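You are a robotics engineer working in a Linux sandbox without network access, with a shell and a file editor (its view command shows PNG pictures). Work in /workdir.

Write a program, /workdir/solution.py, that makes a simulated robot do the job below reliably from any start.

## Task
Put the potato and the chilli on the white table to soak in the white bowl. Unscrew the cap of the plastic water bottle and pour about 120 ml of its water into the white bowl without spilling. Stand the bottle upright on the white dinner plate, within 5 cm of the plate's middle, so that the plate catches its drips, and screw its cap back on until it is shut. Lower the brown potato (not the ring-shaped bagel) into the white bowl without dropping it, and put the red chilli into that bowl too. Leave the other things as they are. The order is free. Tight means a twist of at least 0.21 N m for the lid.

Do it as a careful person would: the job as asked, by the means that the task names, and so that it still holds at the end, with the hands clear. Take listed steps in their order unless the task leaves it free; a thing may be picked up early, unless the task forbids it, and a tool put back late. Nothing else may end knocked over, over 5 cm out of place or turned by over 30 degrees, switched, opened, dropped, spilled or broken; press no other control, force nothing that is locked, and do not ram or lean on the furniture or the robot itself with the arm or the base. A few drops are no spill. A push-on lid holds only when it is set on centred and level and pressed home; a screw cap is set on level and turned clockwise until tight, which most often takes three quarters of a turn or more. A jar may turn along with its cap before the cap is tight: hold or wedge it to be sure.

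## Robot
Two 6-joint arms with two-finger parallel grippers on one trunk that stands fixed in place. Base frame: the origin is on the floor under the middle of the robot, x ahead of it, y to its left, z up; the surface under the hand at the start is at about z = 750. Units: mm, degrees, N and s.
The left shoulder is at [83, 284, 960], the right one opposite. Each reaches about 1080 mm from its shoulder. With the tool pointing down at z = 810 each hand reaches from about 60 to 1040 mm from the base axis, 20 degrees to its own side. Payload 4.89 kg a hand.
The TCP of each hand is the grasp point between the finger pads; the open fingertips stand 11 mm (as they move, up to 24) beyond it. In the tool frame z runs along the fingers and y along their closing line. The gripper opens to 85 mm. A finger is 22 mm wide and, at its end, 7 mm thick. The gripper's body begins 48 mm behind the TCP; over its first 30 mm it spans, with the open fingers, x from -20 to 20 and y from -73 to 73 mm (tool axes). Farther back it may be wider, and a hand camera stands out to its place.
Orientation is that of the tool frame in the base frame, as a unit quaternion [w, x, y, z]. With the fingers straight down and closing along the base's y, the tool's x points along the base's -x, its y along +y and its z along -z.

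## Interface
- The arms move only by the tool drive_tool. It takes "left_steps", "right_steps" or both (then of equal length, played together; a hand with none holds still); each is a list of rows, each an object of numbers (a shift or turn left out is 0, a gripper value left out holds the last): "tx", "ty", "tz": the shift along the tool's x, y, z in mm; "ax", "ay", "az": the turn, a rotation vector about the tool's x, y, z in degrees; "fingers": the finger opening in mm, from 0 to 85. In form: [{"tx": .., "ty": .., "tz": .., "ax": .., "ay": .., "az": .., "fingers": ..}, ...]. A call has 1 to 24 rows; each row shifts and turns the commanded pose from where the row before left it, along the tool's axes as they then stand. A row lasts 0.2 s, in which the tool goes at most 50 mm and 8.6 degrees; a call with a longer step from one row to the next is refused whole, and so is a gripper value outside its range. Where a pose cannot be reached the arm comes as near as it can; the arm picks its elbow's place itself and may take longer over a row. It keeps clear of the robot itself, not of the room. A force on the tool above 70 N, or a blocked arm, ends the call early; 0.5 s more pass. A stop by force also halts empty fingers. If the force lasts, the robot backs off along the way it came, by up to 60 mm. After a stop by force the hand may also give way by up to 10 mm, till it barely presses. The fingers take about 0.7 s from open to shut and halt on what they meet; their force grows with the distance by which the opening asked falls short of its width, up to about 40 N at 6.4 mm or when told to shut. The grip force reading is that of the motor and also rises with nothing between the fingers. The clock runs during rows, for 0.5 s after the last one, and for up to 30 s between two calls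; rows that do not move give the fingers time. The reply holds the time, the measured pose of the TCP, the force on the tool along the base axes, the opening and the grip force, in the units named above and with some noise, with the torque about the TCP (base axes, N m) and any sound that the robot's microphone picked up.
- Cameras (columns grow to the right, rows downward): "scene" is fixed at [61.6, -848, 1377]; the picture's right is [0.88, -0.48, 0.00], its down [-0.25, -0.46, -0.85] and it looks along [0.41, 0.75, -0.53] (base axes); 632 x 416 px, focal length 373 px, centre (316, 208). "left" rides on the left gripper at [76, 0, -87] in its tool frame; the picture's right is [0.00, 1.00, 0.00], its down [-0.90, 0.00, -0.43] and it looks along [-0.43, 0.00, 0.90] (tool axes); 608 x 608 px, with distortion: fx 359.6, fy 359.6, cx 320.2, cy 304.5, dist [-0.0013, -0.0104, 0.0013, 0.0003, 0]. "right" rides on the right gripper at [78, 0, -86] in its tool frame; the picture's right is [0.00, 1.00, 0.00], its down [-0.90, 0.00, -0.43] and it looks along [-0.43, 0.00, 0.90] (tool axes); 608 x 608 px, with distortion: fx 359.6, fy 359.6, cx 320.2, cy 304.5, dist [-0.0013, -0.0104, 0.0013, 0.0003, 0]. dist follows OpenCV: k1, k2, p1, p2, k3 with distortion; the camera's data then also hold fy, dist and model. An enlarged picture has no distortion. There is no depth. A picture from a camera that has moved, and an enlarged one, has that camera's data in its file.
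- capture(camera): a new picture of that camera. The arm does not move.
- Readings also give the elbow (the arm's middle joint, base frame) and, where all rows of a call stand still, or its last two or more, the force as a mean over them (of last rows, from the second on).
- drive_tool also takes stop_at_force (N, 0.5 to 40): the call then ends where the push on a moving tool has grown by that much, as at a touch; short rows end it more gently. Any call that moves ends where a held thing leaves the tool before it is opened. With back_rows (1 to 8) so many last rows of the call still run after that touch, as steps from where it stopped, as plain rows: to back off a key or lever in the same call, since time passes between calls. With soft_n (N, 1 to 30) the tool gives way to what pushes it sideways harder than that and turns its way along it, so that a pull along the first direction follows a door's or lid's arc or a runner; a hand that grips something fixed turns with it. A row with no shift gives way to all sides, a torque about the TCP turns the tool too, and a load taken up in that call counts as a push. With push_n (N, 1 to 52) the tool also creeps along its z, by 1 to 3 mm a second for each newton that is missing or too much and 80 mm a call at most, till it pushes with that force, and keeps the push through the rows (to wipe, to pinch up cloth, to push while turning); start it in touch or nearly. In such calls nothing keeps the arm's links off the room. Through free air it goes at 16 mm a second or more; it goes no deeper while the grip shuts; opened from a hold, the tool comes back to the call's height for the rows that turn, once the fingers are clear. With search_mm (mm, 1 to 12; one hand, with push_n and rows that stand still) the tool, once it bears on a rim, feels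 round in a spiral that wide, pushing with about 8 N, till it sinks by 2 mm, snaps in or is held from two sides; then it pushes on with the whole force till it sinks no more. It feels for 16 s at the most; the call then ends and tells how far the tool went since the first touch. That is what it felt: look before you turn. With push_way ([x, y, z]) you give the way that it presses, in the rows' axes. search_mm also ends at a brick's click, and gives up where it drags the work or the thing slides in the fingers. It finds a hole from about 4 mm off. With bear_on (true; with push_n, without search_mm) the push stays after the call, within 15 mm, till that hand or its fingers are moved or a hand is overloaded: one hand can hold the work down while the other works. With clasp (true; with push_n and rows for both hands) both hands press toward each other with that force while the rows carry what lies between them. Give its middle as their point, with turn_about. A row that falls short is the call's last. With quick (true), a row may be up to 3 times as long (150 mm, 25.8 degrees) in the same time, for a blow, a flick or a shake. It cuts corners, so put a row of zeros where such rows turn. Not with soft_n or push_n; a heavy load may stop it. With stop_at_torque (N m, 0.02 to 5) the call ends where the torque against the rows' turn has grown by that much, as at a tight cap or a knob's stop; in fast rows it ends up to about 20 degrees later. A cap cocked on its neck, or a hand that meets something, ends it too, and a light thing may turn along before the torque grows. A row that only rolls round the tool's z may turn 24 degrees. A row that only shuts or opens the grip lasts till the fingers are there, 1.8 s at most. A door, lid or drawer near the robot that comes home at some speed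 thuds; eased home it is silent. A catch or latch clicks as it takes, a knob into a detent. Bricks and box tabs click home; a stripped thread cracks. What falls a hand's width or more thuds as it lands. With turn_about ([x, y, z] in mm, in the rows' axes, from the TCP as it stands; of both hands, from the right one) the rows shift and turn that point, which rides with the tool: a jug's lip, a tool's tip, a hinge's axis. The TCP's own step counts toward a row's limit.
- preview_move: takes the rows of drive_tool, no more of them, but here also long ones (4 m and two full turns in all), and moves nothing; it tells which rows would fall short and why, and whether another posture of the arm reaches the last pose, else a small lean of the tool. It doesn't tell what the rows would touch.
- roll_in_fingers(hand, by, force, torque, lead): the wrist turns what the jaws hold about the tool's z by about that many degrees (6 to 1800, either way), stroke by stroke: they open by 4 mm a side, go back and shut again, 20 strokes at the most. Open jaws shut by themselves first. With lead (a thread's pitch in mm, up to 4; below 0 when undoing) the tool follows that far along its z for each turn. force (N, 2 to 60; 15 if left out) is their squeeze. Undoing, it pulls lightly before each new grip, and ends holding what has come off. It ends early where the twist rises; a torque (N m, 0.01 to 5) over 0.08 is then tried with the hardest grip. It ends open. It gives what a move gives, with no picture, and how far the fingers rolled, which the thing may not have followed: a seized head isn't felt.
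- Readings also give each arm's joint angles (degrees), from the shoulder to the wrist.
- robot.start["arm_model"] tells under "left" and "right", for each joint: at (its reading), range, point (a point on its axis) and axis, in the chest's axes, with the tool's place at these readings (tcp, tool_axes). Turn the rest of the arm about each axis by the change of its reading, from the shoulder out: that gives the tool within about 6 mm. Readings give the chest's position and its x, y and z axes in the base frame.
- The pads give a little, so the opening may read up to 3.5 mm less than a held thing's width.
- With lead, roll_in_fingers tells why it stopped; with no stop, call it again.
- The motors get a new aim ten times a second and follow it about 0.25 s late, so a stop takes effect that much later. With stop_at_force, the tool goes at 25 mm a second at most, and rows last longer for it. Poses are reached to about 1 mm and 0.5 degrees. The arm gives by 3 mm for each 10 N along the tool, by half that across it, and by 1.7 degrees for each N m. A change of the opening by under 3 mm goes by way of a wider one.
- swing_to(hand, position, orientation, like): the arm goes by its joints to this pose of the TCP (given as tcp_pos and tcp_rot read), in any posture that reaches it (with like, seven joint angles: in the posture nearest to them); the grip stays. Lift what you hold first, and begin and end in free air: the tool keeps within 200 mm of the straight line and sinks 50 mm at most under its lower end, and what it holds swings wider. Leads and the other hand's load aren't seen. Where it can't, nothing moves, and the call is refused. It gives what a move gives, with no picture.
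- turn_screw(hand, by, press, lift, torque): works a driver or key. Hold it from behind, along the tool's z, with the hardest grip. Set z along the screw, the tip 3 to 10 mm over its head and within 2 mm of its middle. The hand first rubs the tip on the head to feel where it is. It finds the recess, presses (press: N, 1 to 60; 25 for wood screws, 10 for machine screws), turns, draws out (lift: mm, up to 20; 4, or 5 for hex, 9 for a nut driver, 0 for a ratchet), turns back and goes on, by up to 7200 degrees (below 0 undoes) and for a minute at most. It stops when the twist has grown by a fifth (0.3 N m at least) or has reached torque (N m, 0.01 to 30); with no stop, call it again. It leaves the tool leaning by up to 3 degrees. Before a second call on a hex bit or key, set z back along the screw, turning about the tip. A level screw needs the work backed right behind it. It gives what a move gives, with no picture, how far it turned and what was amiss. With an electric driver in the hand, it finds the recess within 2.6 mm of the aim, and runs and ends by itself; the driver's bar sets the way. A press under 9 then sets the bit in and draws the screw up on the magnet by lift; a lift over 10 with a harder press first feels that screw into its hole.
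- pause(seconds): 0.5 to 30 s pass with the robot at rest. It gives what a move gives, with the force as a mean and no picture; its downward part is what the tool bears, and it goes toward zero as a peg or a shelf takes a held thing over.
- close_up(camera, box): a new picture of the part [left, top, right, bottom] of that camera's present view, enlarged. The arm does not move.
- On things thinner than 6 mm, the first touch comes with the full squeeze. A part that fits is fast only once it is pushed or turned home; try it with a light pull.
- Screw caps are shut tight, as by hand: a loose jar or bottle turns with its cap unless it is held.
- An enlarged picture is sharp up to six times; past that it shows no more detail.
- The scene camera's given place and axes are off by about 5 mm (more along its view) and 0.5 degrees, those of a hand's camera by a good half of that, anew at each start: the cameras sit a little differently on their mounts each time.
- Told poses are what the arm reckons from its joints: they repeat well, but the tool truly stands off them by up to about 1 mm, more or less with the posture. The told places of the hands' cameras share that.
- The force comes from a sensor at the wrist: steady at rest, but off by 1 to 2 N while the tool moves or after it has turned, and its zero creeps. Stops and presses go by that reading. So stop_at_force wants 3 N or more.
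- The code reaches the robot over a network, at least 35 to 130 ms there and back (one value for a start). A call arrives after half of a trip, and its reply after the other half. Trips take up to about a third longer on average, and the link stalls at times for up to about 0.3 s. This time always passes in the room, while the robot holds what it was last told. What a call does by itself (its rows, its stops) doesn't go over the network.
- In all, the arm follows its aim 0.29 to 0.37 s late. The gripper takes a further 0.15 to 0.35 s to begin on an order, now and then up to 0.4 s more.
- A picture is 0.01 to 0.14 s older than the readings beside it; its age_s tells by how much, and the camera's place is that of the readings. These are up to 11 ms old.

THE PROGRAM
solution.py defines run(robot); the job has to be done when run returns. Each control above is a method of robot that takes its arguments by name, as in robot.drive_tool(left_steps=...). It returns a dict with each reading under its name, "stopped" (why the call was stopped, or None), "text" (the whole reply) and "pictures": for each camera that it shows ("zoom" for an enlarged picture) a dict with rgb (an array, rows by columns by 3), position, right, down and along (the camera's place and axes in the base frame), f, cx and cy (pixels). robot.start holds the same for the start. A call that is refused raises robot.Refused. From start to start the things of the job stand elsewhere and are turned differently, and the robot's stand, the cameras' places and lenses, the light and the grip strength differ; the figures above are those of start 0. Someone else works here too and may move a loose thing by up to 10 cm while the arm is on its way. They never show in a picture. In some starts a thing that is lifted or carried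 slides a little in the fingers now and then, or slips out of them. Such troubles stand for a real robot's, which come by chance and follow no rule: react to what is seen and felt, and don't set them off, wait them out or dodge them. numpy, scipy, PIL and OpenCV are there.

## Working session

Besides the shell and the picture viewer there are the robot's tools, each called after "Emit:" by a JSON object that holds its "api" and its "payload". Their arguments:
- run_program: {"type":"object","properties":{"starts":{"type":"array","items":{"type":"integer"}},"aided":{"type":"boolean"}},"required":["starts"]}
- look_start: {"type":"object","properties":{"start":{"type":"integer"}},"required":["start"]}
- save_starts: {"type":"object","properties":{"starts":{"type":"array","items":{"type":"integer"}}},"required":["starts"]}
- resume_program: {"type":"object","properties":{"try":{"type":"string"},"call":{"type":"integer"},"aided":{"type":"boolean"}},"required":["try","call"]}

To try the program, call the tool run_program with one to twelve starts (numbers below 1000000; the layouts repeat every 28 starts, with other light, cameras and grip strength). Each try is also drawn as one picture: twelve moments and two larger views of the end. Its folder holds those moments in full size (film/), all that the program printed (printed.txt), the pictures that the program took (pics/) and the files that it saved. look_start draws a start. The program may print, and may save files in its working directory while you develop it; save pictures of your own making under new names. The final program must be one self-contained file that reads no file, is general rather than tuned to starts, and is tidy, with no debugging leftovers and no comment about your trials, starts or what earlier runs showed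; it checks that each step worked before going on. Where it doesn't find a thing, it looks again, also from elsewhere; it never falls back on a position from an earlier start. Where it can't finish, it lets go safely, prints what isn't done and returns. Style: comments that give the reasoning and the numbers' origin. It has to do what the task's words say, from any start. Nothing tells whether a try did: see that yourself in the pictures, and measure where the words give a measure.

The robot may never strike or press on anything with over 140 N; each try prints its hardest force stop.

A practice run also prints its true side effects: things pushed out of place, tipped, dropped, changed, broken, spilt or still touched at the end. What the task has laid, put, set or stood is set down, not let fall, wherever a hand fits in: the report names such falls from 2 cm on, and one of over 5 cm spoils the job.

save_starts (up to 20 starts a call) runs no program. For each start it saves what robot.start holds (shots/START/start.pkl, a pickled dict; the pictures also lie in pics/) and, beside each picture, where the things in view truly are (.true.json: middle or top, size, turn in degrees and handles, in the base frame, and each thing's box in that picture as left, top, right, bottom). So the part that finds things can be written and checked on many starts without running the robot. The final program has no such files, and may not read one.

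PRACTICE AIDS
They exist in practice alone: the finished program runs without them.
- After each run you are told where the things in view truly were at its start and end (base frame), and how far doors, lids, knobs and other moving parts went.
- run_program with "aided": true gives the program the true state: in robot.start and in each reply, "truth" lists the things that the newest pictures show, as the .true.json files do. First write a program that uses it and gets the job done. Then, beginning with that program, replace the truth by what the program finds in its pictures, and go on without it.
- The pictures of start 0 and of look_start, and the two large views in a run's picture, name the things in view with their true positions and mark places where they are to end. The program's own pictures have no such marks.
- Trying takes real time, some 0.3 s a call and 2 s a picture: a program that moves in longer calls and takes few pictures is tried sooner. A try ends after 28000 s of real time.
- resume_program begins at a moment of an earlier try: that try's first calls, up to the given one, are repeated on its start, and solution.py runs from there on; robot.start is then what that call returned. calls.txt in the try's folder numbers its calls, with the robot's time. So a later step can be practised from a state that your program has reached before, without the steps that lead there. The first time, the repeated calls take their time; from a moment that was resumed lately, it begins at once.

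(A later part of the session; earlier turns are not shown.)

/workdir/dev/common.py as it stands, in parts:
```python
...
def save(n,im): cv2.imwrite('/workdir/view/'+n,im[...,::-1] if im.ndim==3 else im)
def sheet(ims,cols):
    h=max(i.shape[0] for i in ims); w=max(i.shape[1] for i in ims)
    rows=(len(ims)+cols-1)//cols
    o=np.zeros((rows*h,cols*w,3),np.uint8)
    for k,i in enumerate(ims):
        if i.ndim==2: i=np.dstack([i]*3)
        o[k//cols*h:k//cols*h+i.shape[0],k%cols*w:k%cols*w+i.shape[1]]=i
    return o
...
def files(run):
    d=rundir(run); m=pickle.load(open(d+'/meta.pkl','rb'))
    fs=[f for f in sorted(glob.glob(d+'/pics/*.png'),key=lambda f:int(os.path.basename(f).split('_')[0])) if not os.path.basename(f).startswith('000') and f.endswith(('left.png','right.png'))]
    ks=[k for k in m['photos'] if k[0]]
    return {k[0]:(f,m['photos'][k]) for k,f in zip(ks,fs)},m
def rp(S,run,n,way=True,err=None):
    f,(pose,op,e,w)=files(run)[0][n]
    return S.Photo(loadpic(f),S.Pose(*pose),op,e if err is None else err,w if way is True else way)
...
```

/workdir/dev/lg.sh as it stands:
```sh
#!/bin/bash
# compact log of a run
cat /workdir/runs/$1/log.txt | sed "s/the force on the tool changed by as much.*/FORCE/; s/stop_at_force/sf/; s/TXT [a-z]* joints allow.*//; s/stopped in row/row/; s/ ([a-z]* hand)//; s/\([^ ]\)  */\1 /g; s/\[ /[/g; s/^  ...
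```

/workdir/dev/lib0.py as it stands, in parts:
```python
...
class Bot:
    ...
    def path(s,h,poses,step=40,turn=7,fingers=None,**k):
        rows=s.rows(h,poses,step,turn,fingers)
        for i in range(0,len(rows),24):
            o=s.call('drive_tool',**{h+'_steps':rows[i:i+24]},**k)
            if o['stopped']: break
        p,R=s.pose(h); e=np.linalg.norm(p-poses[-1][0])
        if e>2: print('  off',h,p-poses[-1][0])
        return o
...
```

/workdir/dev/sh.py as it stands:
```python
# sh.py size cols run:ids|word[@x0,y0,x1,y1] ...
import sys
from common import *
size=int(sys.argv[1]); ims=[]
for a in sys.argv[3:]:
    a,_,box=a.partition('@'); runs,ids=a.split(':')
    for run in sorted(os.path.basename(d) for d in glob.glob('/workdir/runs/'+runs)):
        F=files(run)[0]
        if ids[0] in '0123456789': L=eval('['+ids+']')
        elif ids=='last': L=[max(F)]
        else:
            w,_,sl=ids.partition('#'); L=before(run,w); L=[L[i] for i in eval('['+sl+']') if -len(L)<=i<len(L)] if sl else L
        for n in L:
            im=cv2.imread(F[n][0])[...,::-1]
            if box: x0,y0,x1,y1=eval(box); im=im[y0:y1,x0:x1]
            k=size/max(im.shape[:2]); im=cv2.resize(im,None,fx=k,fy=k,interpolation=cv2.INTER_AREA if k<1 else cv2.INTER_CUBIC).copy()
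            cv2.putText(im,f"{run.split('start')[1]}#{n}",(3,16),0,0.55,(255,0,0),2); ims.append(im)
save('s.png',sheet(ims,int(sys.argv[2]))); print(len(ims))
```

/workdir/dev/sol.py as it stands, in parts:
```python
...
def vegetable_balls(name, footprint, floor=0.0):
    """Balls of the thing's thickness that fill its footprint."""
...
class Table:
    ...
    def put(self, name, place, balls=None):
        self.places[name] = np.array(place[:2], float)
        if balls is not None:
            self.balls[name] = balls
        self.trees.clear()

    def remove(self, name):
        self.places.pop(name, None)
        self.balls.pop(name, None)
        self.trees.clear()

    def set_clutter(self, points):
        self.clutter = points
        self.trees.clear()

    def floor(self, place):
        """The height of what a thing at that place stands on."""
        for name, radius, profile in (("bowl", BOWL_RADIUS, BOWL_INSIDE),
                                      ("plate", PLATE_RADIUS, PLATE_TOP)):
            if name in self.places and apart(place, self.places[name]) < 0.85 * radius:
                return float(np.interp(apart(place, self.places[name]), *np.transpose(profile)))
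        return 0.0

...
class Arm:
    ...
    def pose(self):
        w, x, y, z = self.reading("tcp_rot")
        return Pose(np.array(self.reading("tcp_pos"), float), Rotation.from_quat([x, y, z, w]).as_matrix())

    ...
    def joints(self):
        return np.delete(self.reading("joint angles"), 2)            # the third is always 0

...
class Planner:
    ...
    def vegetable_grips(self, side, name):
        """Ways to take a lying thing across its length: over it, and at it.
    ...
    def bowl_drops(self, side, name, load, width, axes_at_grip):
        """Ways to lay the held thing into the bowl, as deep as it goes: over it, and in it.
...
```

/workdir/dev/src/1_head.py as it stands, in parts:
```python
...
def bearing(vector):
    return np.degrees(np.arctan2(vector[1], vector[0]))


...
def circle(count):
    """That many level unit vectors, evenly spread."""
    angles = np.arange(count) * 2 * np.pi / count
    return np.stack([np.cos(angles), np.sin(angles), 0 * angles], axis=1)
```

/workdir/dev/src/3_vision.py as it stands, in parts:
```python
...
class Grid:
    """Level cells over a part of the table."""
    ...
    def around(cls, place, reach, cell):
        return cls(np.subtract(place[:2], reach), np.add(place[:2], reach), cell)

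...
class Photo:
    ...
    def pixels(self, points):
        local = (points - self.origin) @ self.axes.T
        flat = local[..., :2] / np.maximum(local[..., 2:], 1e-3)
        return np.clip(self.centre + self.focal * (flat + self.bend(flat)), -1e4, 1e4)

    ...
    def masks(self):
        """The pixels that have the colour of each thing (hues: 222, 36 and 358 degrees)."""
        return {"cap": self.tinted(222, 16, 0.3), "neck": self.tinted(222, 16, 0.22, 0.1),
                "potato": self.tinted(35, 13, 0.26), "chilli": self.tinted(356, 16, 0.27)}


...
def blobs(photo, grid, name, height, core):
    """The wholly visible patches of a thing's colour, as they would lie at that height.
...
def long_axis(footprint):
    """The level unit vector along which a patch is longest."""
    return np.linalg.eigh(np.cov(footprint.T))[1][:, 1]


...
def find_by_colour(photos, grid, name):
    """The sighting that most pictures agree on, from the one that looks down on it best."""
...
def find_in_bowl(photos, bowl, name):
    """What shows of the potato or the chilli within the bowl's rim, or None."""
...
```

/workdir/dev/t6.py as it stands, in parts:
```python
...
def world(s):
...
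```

View /workdir/view/s.png

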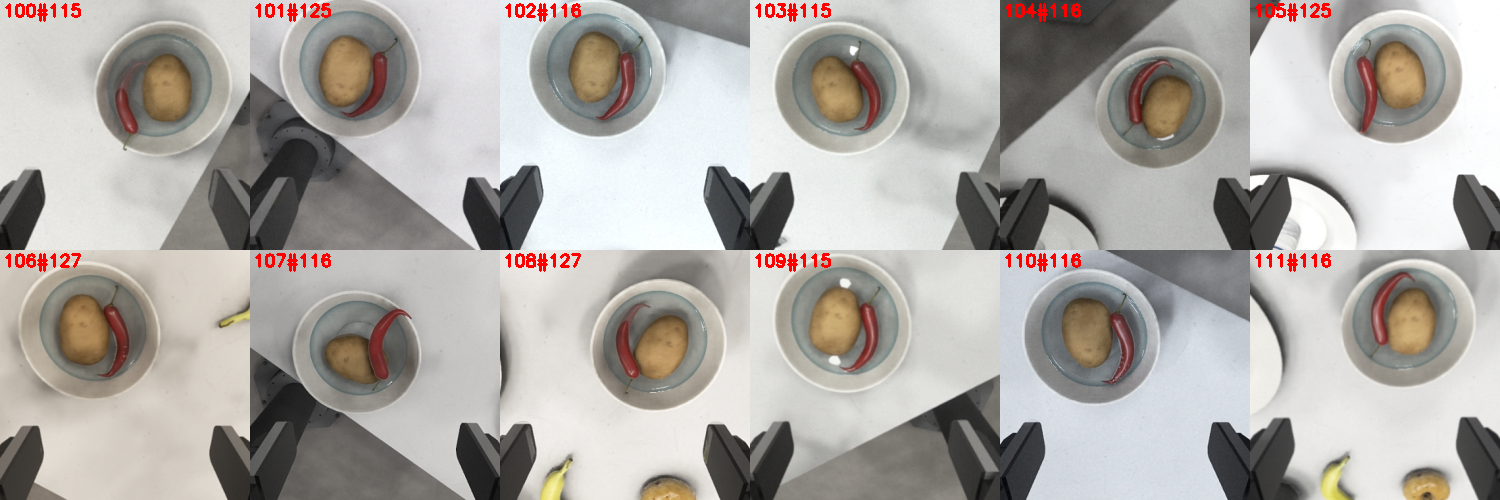

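```bash
cd /workdir/dev; ./lg.sh 009_start107 | tail -34 | head -28 | cut -c1-150;  ./lg.sh 009_start101 | grep -A16 "^> pick" | head -36 | cut -c1-130; ./lg.sh 009_start108 | grep -B3 -m1 '!!'; ./lg.sh 009_start109 | grep -A6 "> tip"; python sh.py 380 4 "009_start101:locate potato None" "009_start109:find_ring#9,10" "009_start107:locate bowl#-1" "009_start107:find_in_bowl potato#-1" "009_start106:find_cap_top None" "009_start109:locate bowl#2"
```

```text
= locate potato [528.6 17.9]
> do
= choose_grip (left, Choice(0 [792.1 40.4 776.5] z[0 0 -100] y-0 40))
> pick left
#99 drive l10 t233 w969 p[792.2 40.3 906.3] F[1.2 -1.1 0.5] g85.1/0.1 
#100 captu l t233 w972
= find_in_bowl chilli None
= locate chilli [798.3 35.6]
#101 drive l5 t235 w978 p[792.5 38.7 810.9] F[1.2 -0.2 0.1] g40.0/0.1 
#102 drive l9 t238 w984 p[792.4 38.6 775.5] F[0.9 -0.4 0.5] g40.0/0.1 {'sf': 6}
#103 drive l2 t239 w987 p[792.4 38.6 775.6] F[0.8 -0.4 1. ] g17.6/41.2 
#104 drive l4 t241 w991 p[792.8 38.5 795.4] F[0.7 0.5 -0.8] g17.6/41.9 
#105 drive l6 t242 w997 p[792.3 39.2 905.5] F[0.4 0.1 -0.1] g17.6/41.6 
= pick True
> lay left
#106 drive l9 t245 w1006 p[565.7 17.4 959. ] F[1.8 -0.1 -0.2] g17.6/41.6 
> look_again right bowl
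#107 drive r2 t247 w1009 p[374.3 -71.3 1159.7] F[-2.4 1.3 -1.6] g85.1/0.0 
#108 captu r t247 w1012 [chilli 564 7 942 2 y-156]
= locate bowl [539.1 23.5]
= look_again 1.5
#109 drive l6 t249 w1018 p[564.5 16.6 864. ] F[1.1 0.6 0. ] g17.6/41.4 
#110 drive l17 t252 w1025 p[564.4 16.8 840.7] F[0.1 -0.7 1.1] g17.6/42.1 {'sf': 3} STOP row 12: FORCE
#111 drive l7 t254 w1030 p[563.8 16.1 828.2] F[-2.1 0.7 2.8] g17.1/41.3 {'sf': 6}
#112 drive l2 t257 w1035 p[563.3 16.1 828.6] F[-1. 0.5 -1.3] g25.5/0.0 
#113 drive l6 t258 w1039 p[563.7 16. 867.2] F[-0.8 0.8 -1.1] g25.5/0.1 
#114 drive l6 t260 w1041 p[563.5 16.1 989.8] F[-1. 0.8 -0.9] g25.5/0.1 
#115 drive l2 t262 w1044 p[563.5 16.1 989.8] F[-0.7 0.3 -0.9] g84.8/0.0 
> pick left
#83 drive l21 t218 w947 p[973. 210.6 890.6] F[-1.8 -5.3 2.3] g84.8/0.0 
#84 captu l t218 w950
= find_in_bowl potato None
= locate potato None
> look_again left potato
#85 drive l6 t220 w953 p[917.7 212.3 1061.5] F[-1.7 -5.1 2.1] g84.8/0.0 
#86 captu l t220 w955
= find_in_bowl potato None
= locate potato [1042.2 210.9]
= look_again 2.1
= pick False
= choose_grip (left, Choice(19 [1038.7 210.9 777.6] z[50 3 -87] y93 85.0))
> pick left
#87 drive l6 t223 w958 p[973.3 207.2 890.3] F[-2.1 -5.5 2.6] g84.8/0.1 
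#88 captu l t223 w959
= find_in_bowl potato None
= locate potato None
> look_again left potato
#89 drive l6 t225 w962 p[918.8 210.9 1061.3] F[-1.9 -5.4 1.6] g84.8/0.1 
#90 captu l t225 w964
= find_in_bowl potato None
= locate potato [1042.7 211.2]
= look_again 0.6
= pick False
= choose_grip (left, Choice(20 [1039.7 211.1 777.6] z[50 3 -87] y93 85.0))
> pick left
#91 drive l6 t228 w966 p[974.9 207.4 890.6] F[-2.3 -5.1 2.2] g84.8/0.1 
#92 captu l t228 w968
= find_in_bowl potato None
= locate potato [1045.8 210.9]
#93 drive l5 t230 w970 p[1025. 209.1 808.4] F[-2.4 -5.4 2.5] g84.8/0.1 
#94 drive l8 t232 w974 p[1042. 210. 777.9] F[0.2 0.2 -0.3] g84.8/0.2 {'sf': 6}
#95 drive l2 t235 w978 p[1042. 210.1 778. ] F[0.2 0.1 0. ] g59.5/38.7 
#96 drive l4 t236 w980 p[1042.1 210.2 797.8] F[0.2 0. -1.9] g59.5/38.4 
#97 drive l6 t238 w983 p[977.5 205.7 889.6] F[0.4 0.6 -1.6] g59.5/38.1 
> clear_hands
#77 drive r10 t192 w862 p[598.2 -629.6 1149.4] F[3.4 -0.2 -1.7] g85.2/0.2 
#78 drive l8 t195 w866 p[622. -223.3 1150.8] F[0.2 0. 0.3] g84.7/0.1 
!! park Trouble('swing_to was refused: it found no way there; nothing moved')
> tip (-15, -1, 127.0) 75.4 87.0
#45 captu l t110 w348
= find_ring [82.9 -0.6 0.2]
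#46 drive l15 t114 w361 p[584.3 -55.1 854.4] F[-0.3 -0.8 -3.7] g62.8/34.7 
#47 captu l t114 w365 [bottle 580 -64 851 70 y-18]
= find_ring [82.6 -0.5 5.4]
#48 captu r t114 w369
8
```

View /workdir/view/s.png

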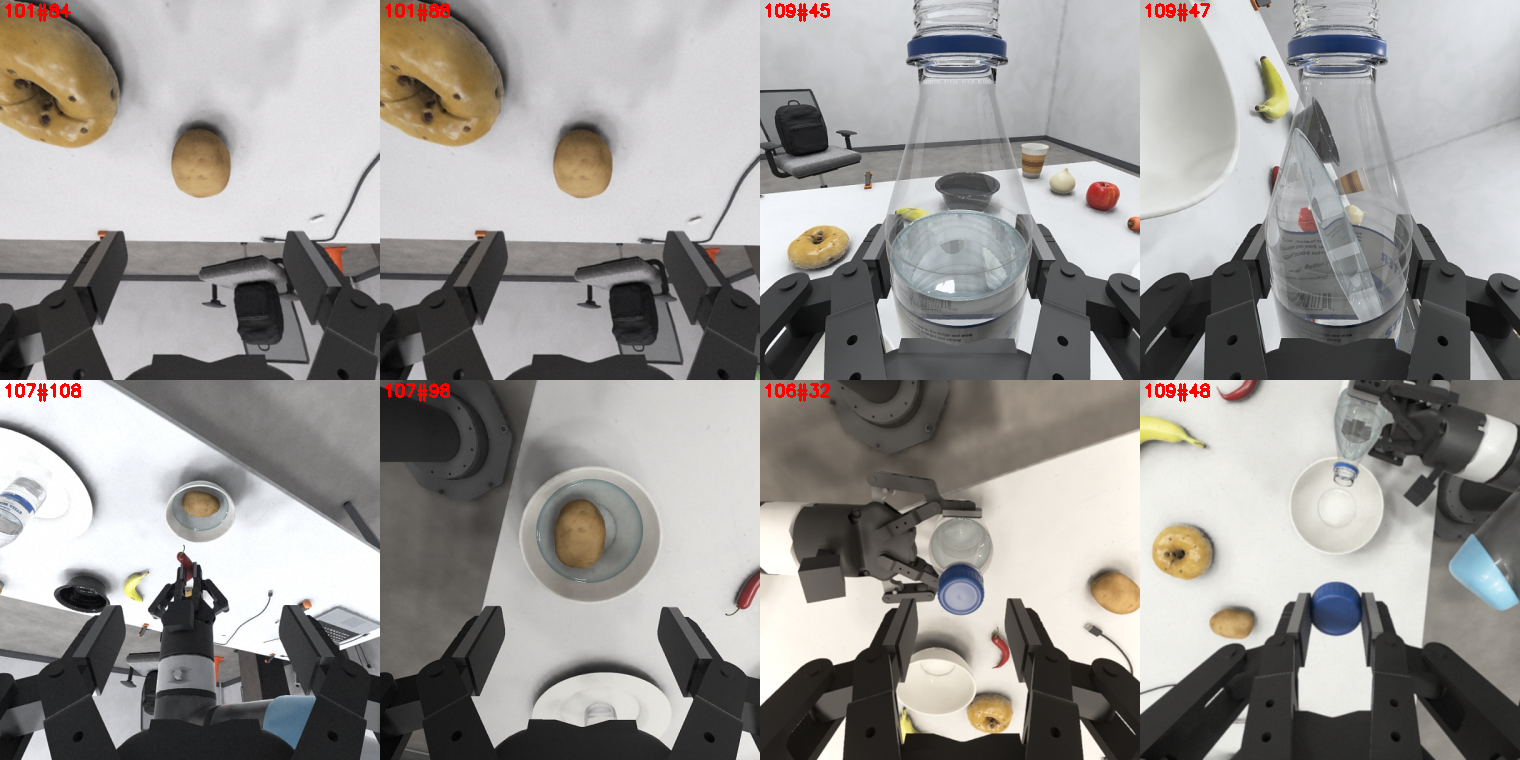

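```bash
cd /workdir/dev; cat > /tmp/d.py <<'E'
import sys; sys.path.insert(0,'/workdir/dev')
from t6 import *
for n in (84,92):
    p=rp(S,'009_start101',n); g=S.Grid.around((1042,211),190,1.0)
    print([(f.mean(0),round(np.ptp(f@S.long_axis(f))),t,round(h,3)) for f,t,h in S.blobs(p,g,'potato',24,21)])
ims=[np.hstack([p.rgb[150:350,220:420],np.dstack([p.masks['potato'][150:350,220:420]*255]*3).astype(np.uint8)])]
p=rp(S,'009_start106',32,()); ims.append(np.hstack([p.rgb[230:430,220:420]]+[np.dstack([p.masks[k][230:430,220:420]*255]*3).astype(np.uint8) for k in('cap','neck')]))
run='009_start107'; t=world(23); t.set_clutter(files(run)[1]['clutter']); t.put('bottle',(699,-314)); t.put('bowl',(539,23.5)); P=S.Planner(t)
f=S.find_in_bowl([rp(S,run,98)],t.places['bowl'],'potato'); t.put('potato',f.place,S.vegetable_balls('potato',f.footprint,t.floor(f.place)))
f=S.find_by_colour([rp(S,run,100)],S.Grid.around((798,35),190,1.),'chilli'); t.put('chilli',f.place,S.vegetable_balls('chilli',f.footprint)); print(t.balls['chilli'][:,:2].T)
p=rp(S,run,100); im=p.rgb.copy()
for b in t.balls['chilli']: cv2.circle(im,tuple(p.pixels(b[:3]).astype(int).tolist()),int(b[3]*1.5),(0,255,0),1)
ims.append(im[150:400,170:470])
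at=min(P.vegetable_grips('left','chilli'),key=lambda c:c.cost+abs(S.bearing(c.postures[0].pose.axes[:,1]))/100).postures[-1].pose
b=t.balls['chilli']; load=np.c_[(b[:,:3]-at.point)@at.axes,b[:,3]]; t.remove('chilli')
for d in P.bowl_drops('left','chilli',load,17.6,at.axes): q=d.postures[1]; print(round(S.bearing(q.pose.axes[:,1])),round(d.cost),q.pose.point,q.joints[5].round(),end='; ')
save('s.png',sheet(ims,2))
E
python /tmp/d.py
```

```text
[(array([1045.2,  211. ]), 108, np.float32(61.968994), np.float64(0.002))]
[(array([1045.8,  210.9]), 107, np.float32(61.968994), np.float64(0.0))]
[[797.4 795.5 793.5 792.5 793.  794.7 798.4 804.  811.  800.5 802.1 803.7]
 [  1.3  10.9  20.4  29.8  38.9  47.7  56.2  64.3  72.  -14.4 -22.2 -30.1]]
173 194 [567.7  -3.5 832.1] 111.0; -167 168 [577.5  24.9 820.7] 128.0; -147 166 [574.7  38.  819.9] 147.0; -87 206 [560.6  56.4 832.7] -154.0; -67 200 [548.   61.8 833.6] -134.0; -47 200 [534.4  62.6 833.6] -113.0; -27 200 [521.3  58.7 833.4] -92.0; -7 198 [510.3  50.5 833.1] -71.0; 13 199 [502.8  39.  833.3] -50.0; 33 201 [530.   45.2 833.4] -32.0; 53 201 [501.3  12.2 833.8] -7.0; 73 200 [507.5  -0.  833.5] 13.0; 93 199 [517.4  -9.4 833.3] 34.0; 113 199 [530.  -14.8 833.3] 53.0; 133 199 [543.6 -15.6 833.3] 73.0; 153 197 [556.7 -11.7 832.9] 92.0; 
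```

View /workdir/view/s.png

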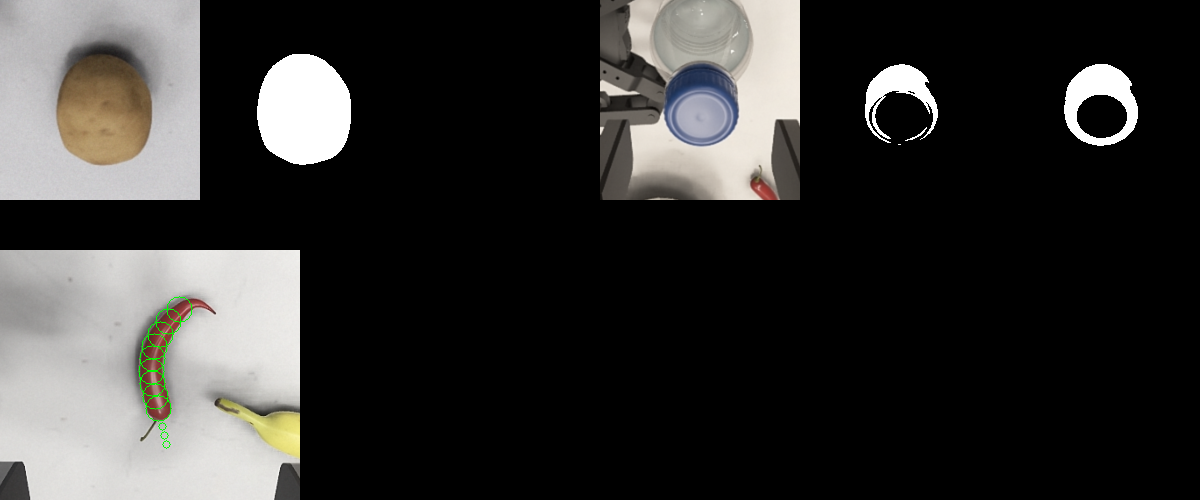

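```bash
cd /workdir/dev && wc -l src/* && cat build.sh && cat src/1_head.py src/2_robot.py
```

```text
   94 src/1_head.py
  135 src/2_robot.py
  408 src/3_vision.py
  156 src/4_table.py
  155 src/5_arm.py
  323 src/6_plan.py
  170 src/7_work.py
  310 src/8_water.py
  127 src/9_veg.py
 1878 total
#!/bin/bash
cd /workdir/dev; cat src/*.py > sol.py
if [ "$1" = final ]; then cp sol.py ../solution.py; elif [ -n "$1" ]; then cat sol.py devlog.py "$@" > ../solution.py; fi
"""Put a potato and a chilli to soak: pour water from a bottle into a bowl, then add them.

One hand (the holder) takes the bottle from the side and keeps it until it stands, shut again,
on the plate. The other hand (the capper) unscrews the cap from above, keeps it during the pour
and screws it back on. The water is measured by its level in the bottle. Then the potato is
lowered into the bowl a little to one side, and the chilli into the water beside it.

Everything is found with the hand cameras, and is looked at again just before it is used.
Units are mm, degrees, N and ml; places are in the base frame unless the tool frame is named.
"""
import itertools
from collections import namedtuple
from functools import cached_property, lru_cache, partial

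import cv2
import numpy as np
from scipy import ndimage
from scipy.signal import fftconvolve
from scipy.spatial import cKDTree
from scipy.spatial.transform import Rotation

# ---------------------------------------------------------------------------------------------
# The job and its things. Sizes are those of the things themselves; heights count from the foot.
# ---------------------------------------------------------------------------------------------
TABLE = 750.0
POUR_ML = 120.0

BOTTLE_PROFILE = ((0, 27), (10, 32), (130, 32), (148, 28), (168, 22), (186, 15), (213, 14))
WATER_PROFILE = ((3, 26), (11, 31.2), (130, 31.2), (148, 27.5), (168, 21.5), (190, 13), (195, 11),
                 (213, 11))                # (height, radius) of the bottle's outside and inside
MOUTH_HEIGHT, MOUTH_RADIUS = 213.0, 12.0
CAP_TOP, CAP_RADIUS = 216.0, 16.0
RING_HEIGHT, RING_RADIUS = 201.3, 15.7     # the blue seal ring, which stays on the neck
GRIP_HEIGHT = 115.0                        # the 22 mm fingers lie just under the bottle's shoulder

BOWL_RADIUS, BOWL_HEIGHT = 74.5, 67.0
BOWL_INSIDE = ((0, 9), (28, 10), (45, 17), (57, 29), (66, 48), (71, 68))      # (radius, height)
BOWL_OUTSIDE = ((75, 67), (70, 47), (60, 27), (48, 14), (34, 0))
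WATER_LINE = 35.0                          # about where things lie or float in the filled bowl
PLATE_RADIUS, PLATE_HEIGHT = 134.0, 23.0
PLATE_TOP = ((0, 8), (72, 8), (90, 19), (135, 25))                            # (radius, height)

SIZES = {"potato": (85.0, 61.0, 48.0), "chilli": (92.0, 18.0, 18.0)}          # without the stalk

UP = np.array([0.0, 0.0, 1.0])


class Trouble(Exception):
    """A step did not work and cannot be put right where it is."""


class Slipped(Trouble):
    """A held thing has left the fingers."""


def turn(axis, degrees):
    """The matrix of a turn about the x, y or z axis."""
    c, s = np.cos(np.radians(degrees)), np.sin(np.radians(degrees))
    if axis == "x":
        return np.array([[1, 0, 0], [0, c, -s], [0, s, c]])
    if axis == "y":
        return np.array([[c, 0, s], [0, 1, 0], [-s, 0, c]])
    return np.array([[c, -s, 0], [s, c, 0], [0, 0, 1]])


def heading(degrees):
    """The level unit vector of that bearing."""
    return turn("z", degrees)[:, 0]


def bearing(vector):
    return np.degrees(np.arctan2(vector[1], vector[0]))


def above(place, height):
    """The point at that height over the table."""
    return np.array([place[0], place[1], TABLE + height])


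def apart(a, b):
    """The level distance between two places."""
    return float(np.hypot(a[0] - b[0], a[1] - b[1]))


def angle_between(axes_a, axes_b):
    return float(np.degrees(np.arccos(np.clip((np.trace(axes_a.T @ axes_b) - 1) / 2, -1, 1))))


def circle(count):
    """That many level unit vectors, evenly spread."""
    angles = np.arange(count) * 2 * np.pi / count
    return np.stack([np.cos(angles), np.sin(angles), 0 * angles], axis=1)


# ---------------------------------------------------------------------------------------------
# The robot's build. Lengths and ranges are those of robot.start["arm_model"], with every joint
# turned back to zero; the left arm is the mirror image of the right one.
# ---------------------------------------------------------------------------------------------
SIDES = ("left", "right")
MIRROR = {"left": np.diag([1.0, -1.0, 1.0]), "right": np.eye(3)}
SHOULDER = np.array([60.0, -420.0, 960.0])
UPPER_ARM, FOREARM, SIDE_STEP, WRIST_LINK, HAND_LENGTH = 425.0, 392.0, 134.0, 100.0, 242.0
TOOL_AT_ZERO = np.array([[-1.0, 0, 0], [0, 0, 1], [0, 1, 0]])
JOINT_RANGES = np.array([[-170, 170], [-95, 112], [2, 164], [-66, 273], [-170, 170], [-175, 175]])
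OPEN = 85.0

Pose = namedtuple("Pose", "point axes")    # the TCP, and the tool's axes as columns


def other(side):
    return "right" if side == "left" else "left"


def shoulder(side):
    return MIRROR[side] @ SHOULDER


def pointing_down(yaw=0.0, lean=0.0):
    """Fingers down and leaning toward the bearing yaw, with the camera behind them."""
    return turn("z", yaw) @ turn("y", 180 - lean)


def pointing_level(yaw):
    """Fingers level along the bearing yaw, with the camera on top."""
    return pointing_down(yaw, 90) @ turn("z", 180)


def shifted(pose, shift):
    return Pose(pose.point + shift, pose.axes)


def backed_off(pose, distance):
    return shifted(pose, -distance * pose.axes[:, 2])


def solve_joints(side, pose, wrist):
    """The six joint angles for a pose, elbow up, or None. wrist is the fifth angle's sign."""
    mirror = MIRROR[side]
    axes = mirror @ pose.axes @ mirror
    centre = mirror @ pose.point - HAND_LENGTH * axes[:, 2] - SHOULDER
    out = np.hypot(centre[0], centre[1])
    if out <= SIDE_STEP:
        return None
    pan = bearing(centre) - np.degrees(np.arcsin(SIDE_STEP / out))
    centre, axes = turn("z", -pan) @ centre, turn("z", -pan) @ axes
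    yaw = wrist * np.degrees(np.arccos(np.clip(axes[1, 2], -1, 1)))
    slope = np.degrees(np.arctan2(-wrist * axes[0, 2], -wrist * axes[2, 2]))
    rest = turn("x", yaw) @ turn("y", -slope) @ axes @ TOOL_AT_ZERO.T
    x, _, z = centre - WRIST_LINK * turn("y", slope)[:, 0]
    cosine = (x * x + z * z - UPPER_ARM ** 2 - FOREARM ** 2) / (2 * UPPER_ARM * FOREARM)
    if abs(cosine) > 1:
        return None
    bend = np.arccos(cosine)
    lift = np.degrees(np.arctan2(x, z)
                      - np.arctan2(FOREARM * np.sin(bend), UPPER_ARM + FOREARM * cosine))
    pitch = (lift + np.degrees(bend) - slope - JOINT_RANGES[3, 0]) % 360 + JOINT_RANGES[3, 0]
    joints = np.array([pan, lift, np.degrees(bend), pitch, yaw, bearing((rest[0, 0], rest[0, 2]))])
    return joints if joint_room(joints) > 0 else None


def joint_room(joints):
    """How far the joint nearest to an end of its range is from it."""
    return min(np.min(joints - JOINT_RANGES[:, 0]), np.min(JOINT_RANGES[:, 1] - joints))


def arm_chain(side, joints):
    """The tool's pose, and the arm's links as (start, end, radius), from the base outward."""
    pan, lift, bend, pitch, yaw, roll = joints
    plane = turn("z", pan)
    across = plane[:, 1]
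    elbow = SHOULDER + UPPER_ARM * plane @ turn("y", lift)[:, 2]
    wrist = elbow + FOREARM * plane @ turn("y", lift + bend)[:, 2]
    frame = plane @ turn("y", lift + bend - pitch)
    centre = wrist + SIDE_STEP * across + WRIST_LINK * frame[:, 0]
    axes = frame @ turn("x", -yaw) @ turn("y", roll) @ TOOL_AT_ZERO
    beside = SIDE_STEP * across
    links = [(SHOULDER - 130 * UP, SHOULDER, 70), (SHOULDER, SHOULDER + beside, 70),
             (SHOULDER + beside, elbow + beside, 58), (elbow + beside, elbow, 66),
             (elbow, wrist, 44), (wrist - 15 * across, wrist + beside, 44),
             (wrist + beside - 20 * frame[:, 0], centre, 43)]
    mirror = MIRROR[side]
    return (Pose(mirror @ (centre + HAND_LENGTH * axes[:, 2]), mirror @ axes @ mirror),
            [(mirror @ start, mirror @ end, radius) for start, end, radius in links])


def fingertip_reach(opening):
    """How far the fingertips stand beyond the TCP: they swing on links 57.5 mm long."""
    return np.sqrt(57.5 ** 2 - (opening / 2 - 5.7) ** 2) - 33.0


@lru_cache(maxsize=None)
def hand_balls(opening):
    """Balls (x, y, z, radius) in the tool frame that cover the hand at that opening."""
    half, tip = opening / 2, fingertip_reach(opening)
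    pivot = (half + 7.5, tip - 44.5)
    heel = (half + 25.5, tip - 51)
    swing = np.arcsin(37 / 57.5) - np.arcsin((half - 5.7) / 57.5)
    knuckle = (30.6 + 31.7 * np.cos(swing - 0.12), -83.5 + 31.7 * np.sin(swing - 0.12))
    # The bars of a finger's linkage: two ends (y, z), half the thickness, half the width.
    bars = [((half + 4, tip - 4), (half + 4, tip - 34), 4, 11),
            ((half + 9, tip - 17), (half + 11, tip - 42), 6, 11),
            (pivot, heel, 8, 14), (heel, knuckle, 7, 14), (knuckle, (30.6, -83.5), 8, 14),
            (pivot, (13.2, -77.5), 8, 19)]
    balls = [(x, sign * y, z, radius)
             for start, end, radius, width in bars
             for y, z in np.linspace(start, end, int(apart(start, end) / (1.4 * radius)) + 2)
             for sign in (-1, 1) for x in (radius - width, width - radius)]
    balls += [(0, sign * (half + 4), tip - 4, 4) for sign in (-1, 1)]
    balls += [(0, 0, z, 41) for z in range(-105, -280, -28)]         # body and last joint
    balls += [(83, 0, -100, 24), (55, 0, -110, 12), (-40, 0, -104, 23)]   # camera, stalk, socket
    return np.array(balls)


def placed(balls, pose):
    """Balls of the tool frame in the base frame."""
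    return np.column_stack([pose.point + balls[:, :3] @ pose.axes.T, balls[:, 3]])


def link_balls(links):
    return np.array([(*point, radius) for start, end, radius in links for point in
                     np.linspace(start, end, int(np.linalg.norm(end - start) / 40) + 2)])


def gap(balls_a, balls_b):
    """The least distance between two sets of balls."""
    between = np.linalg.norm(balls_a[:, None, :3] - balls_b[None, :, :3], axis=2)
    return float(np.min(between - balls_a[:, 3:] - balls_b[:, 3]))
```

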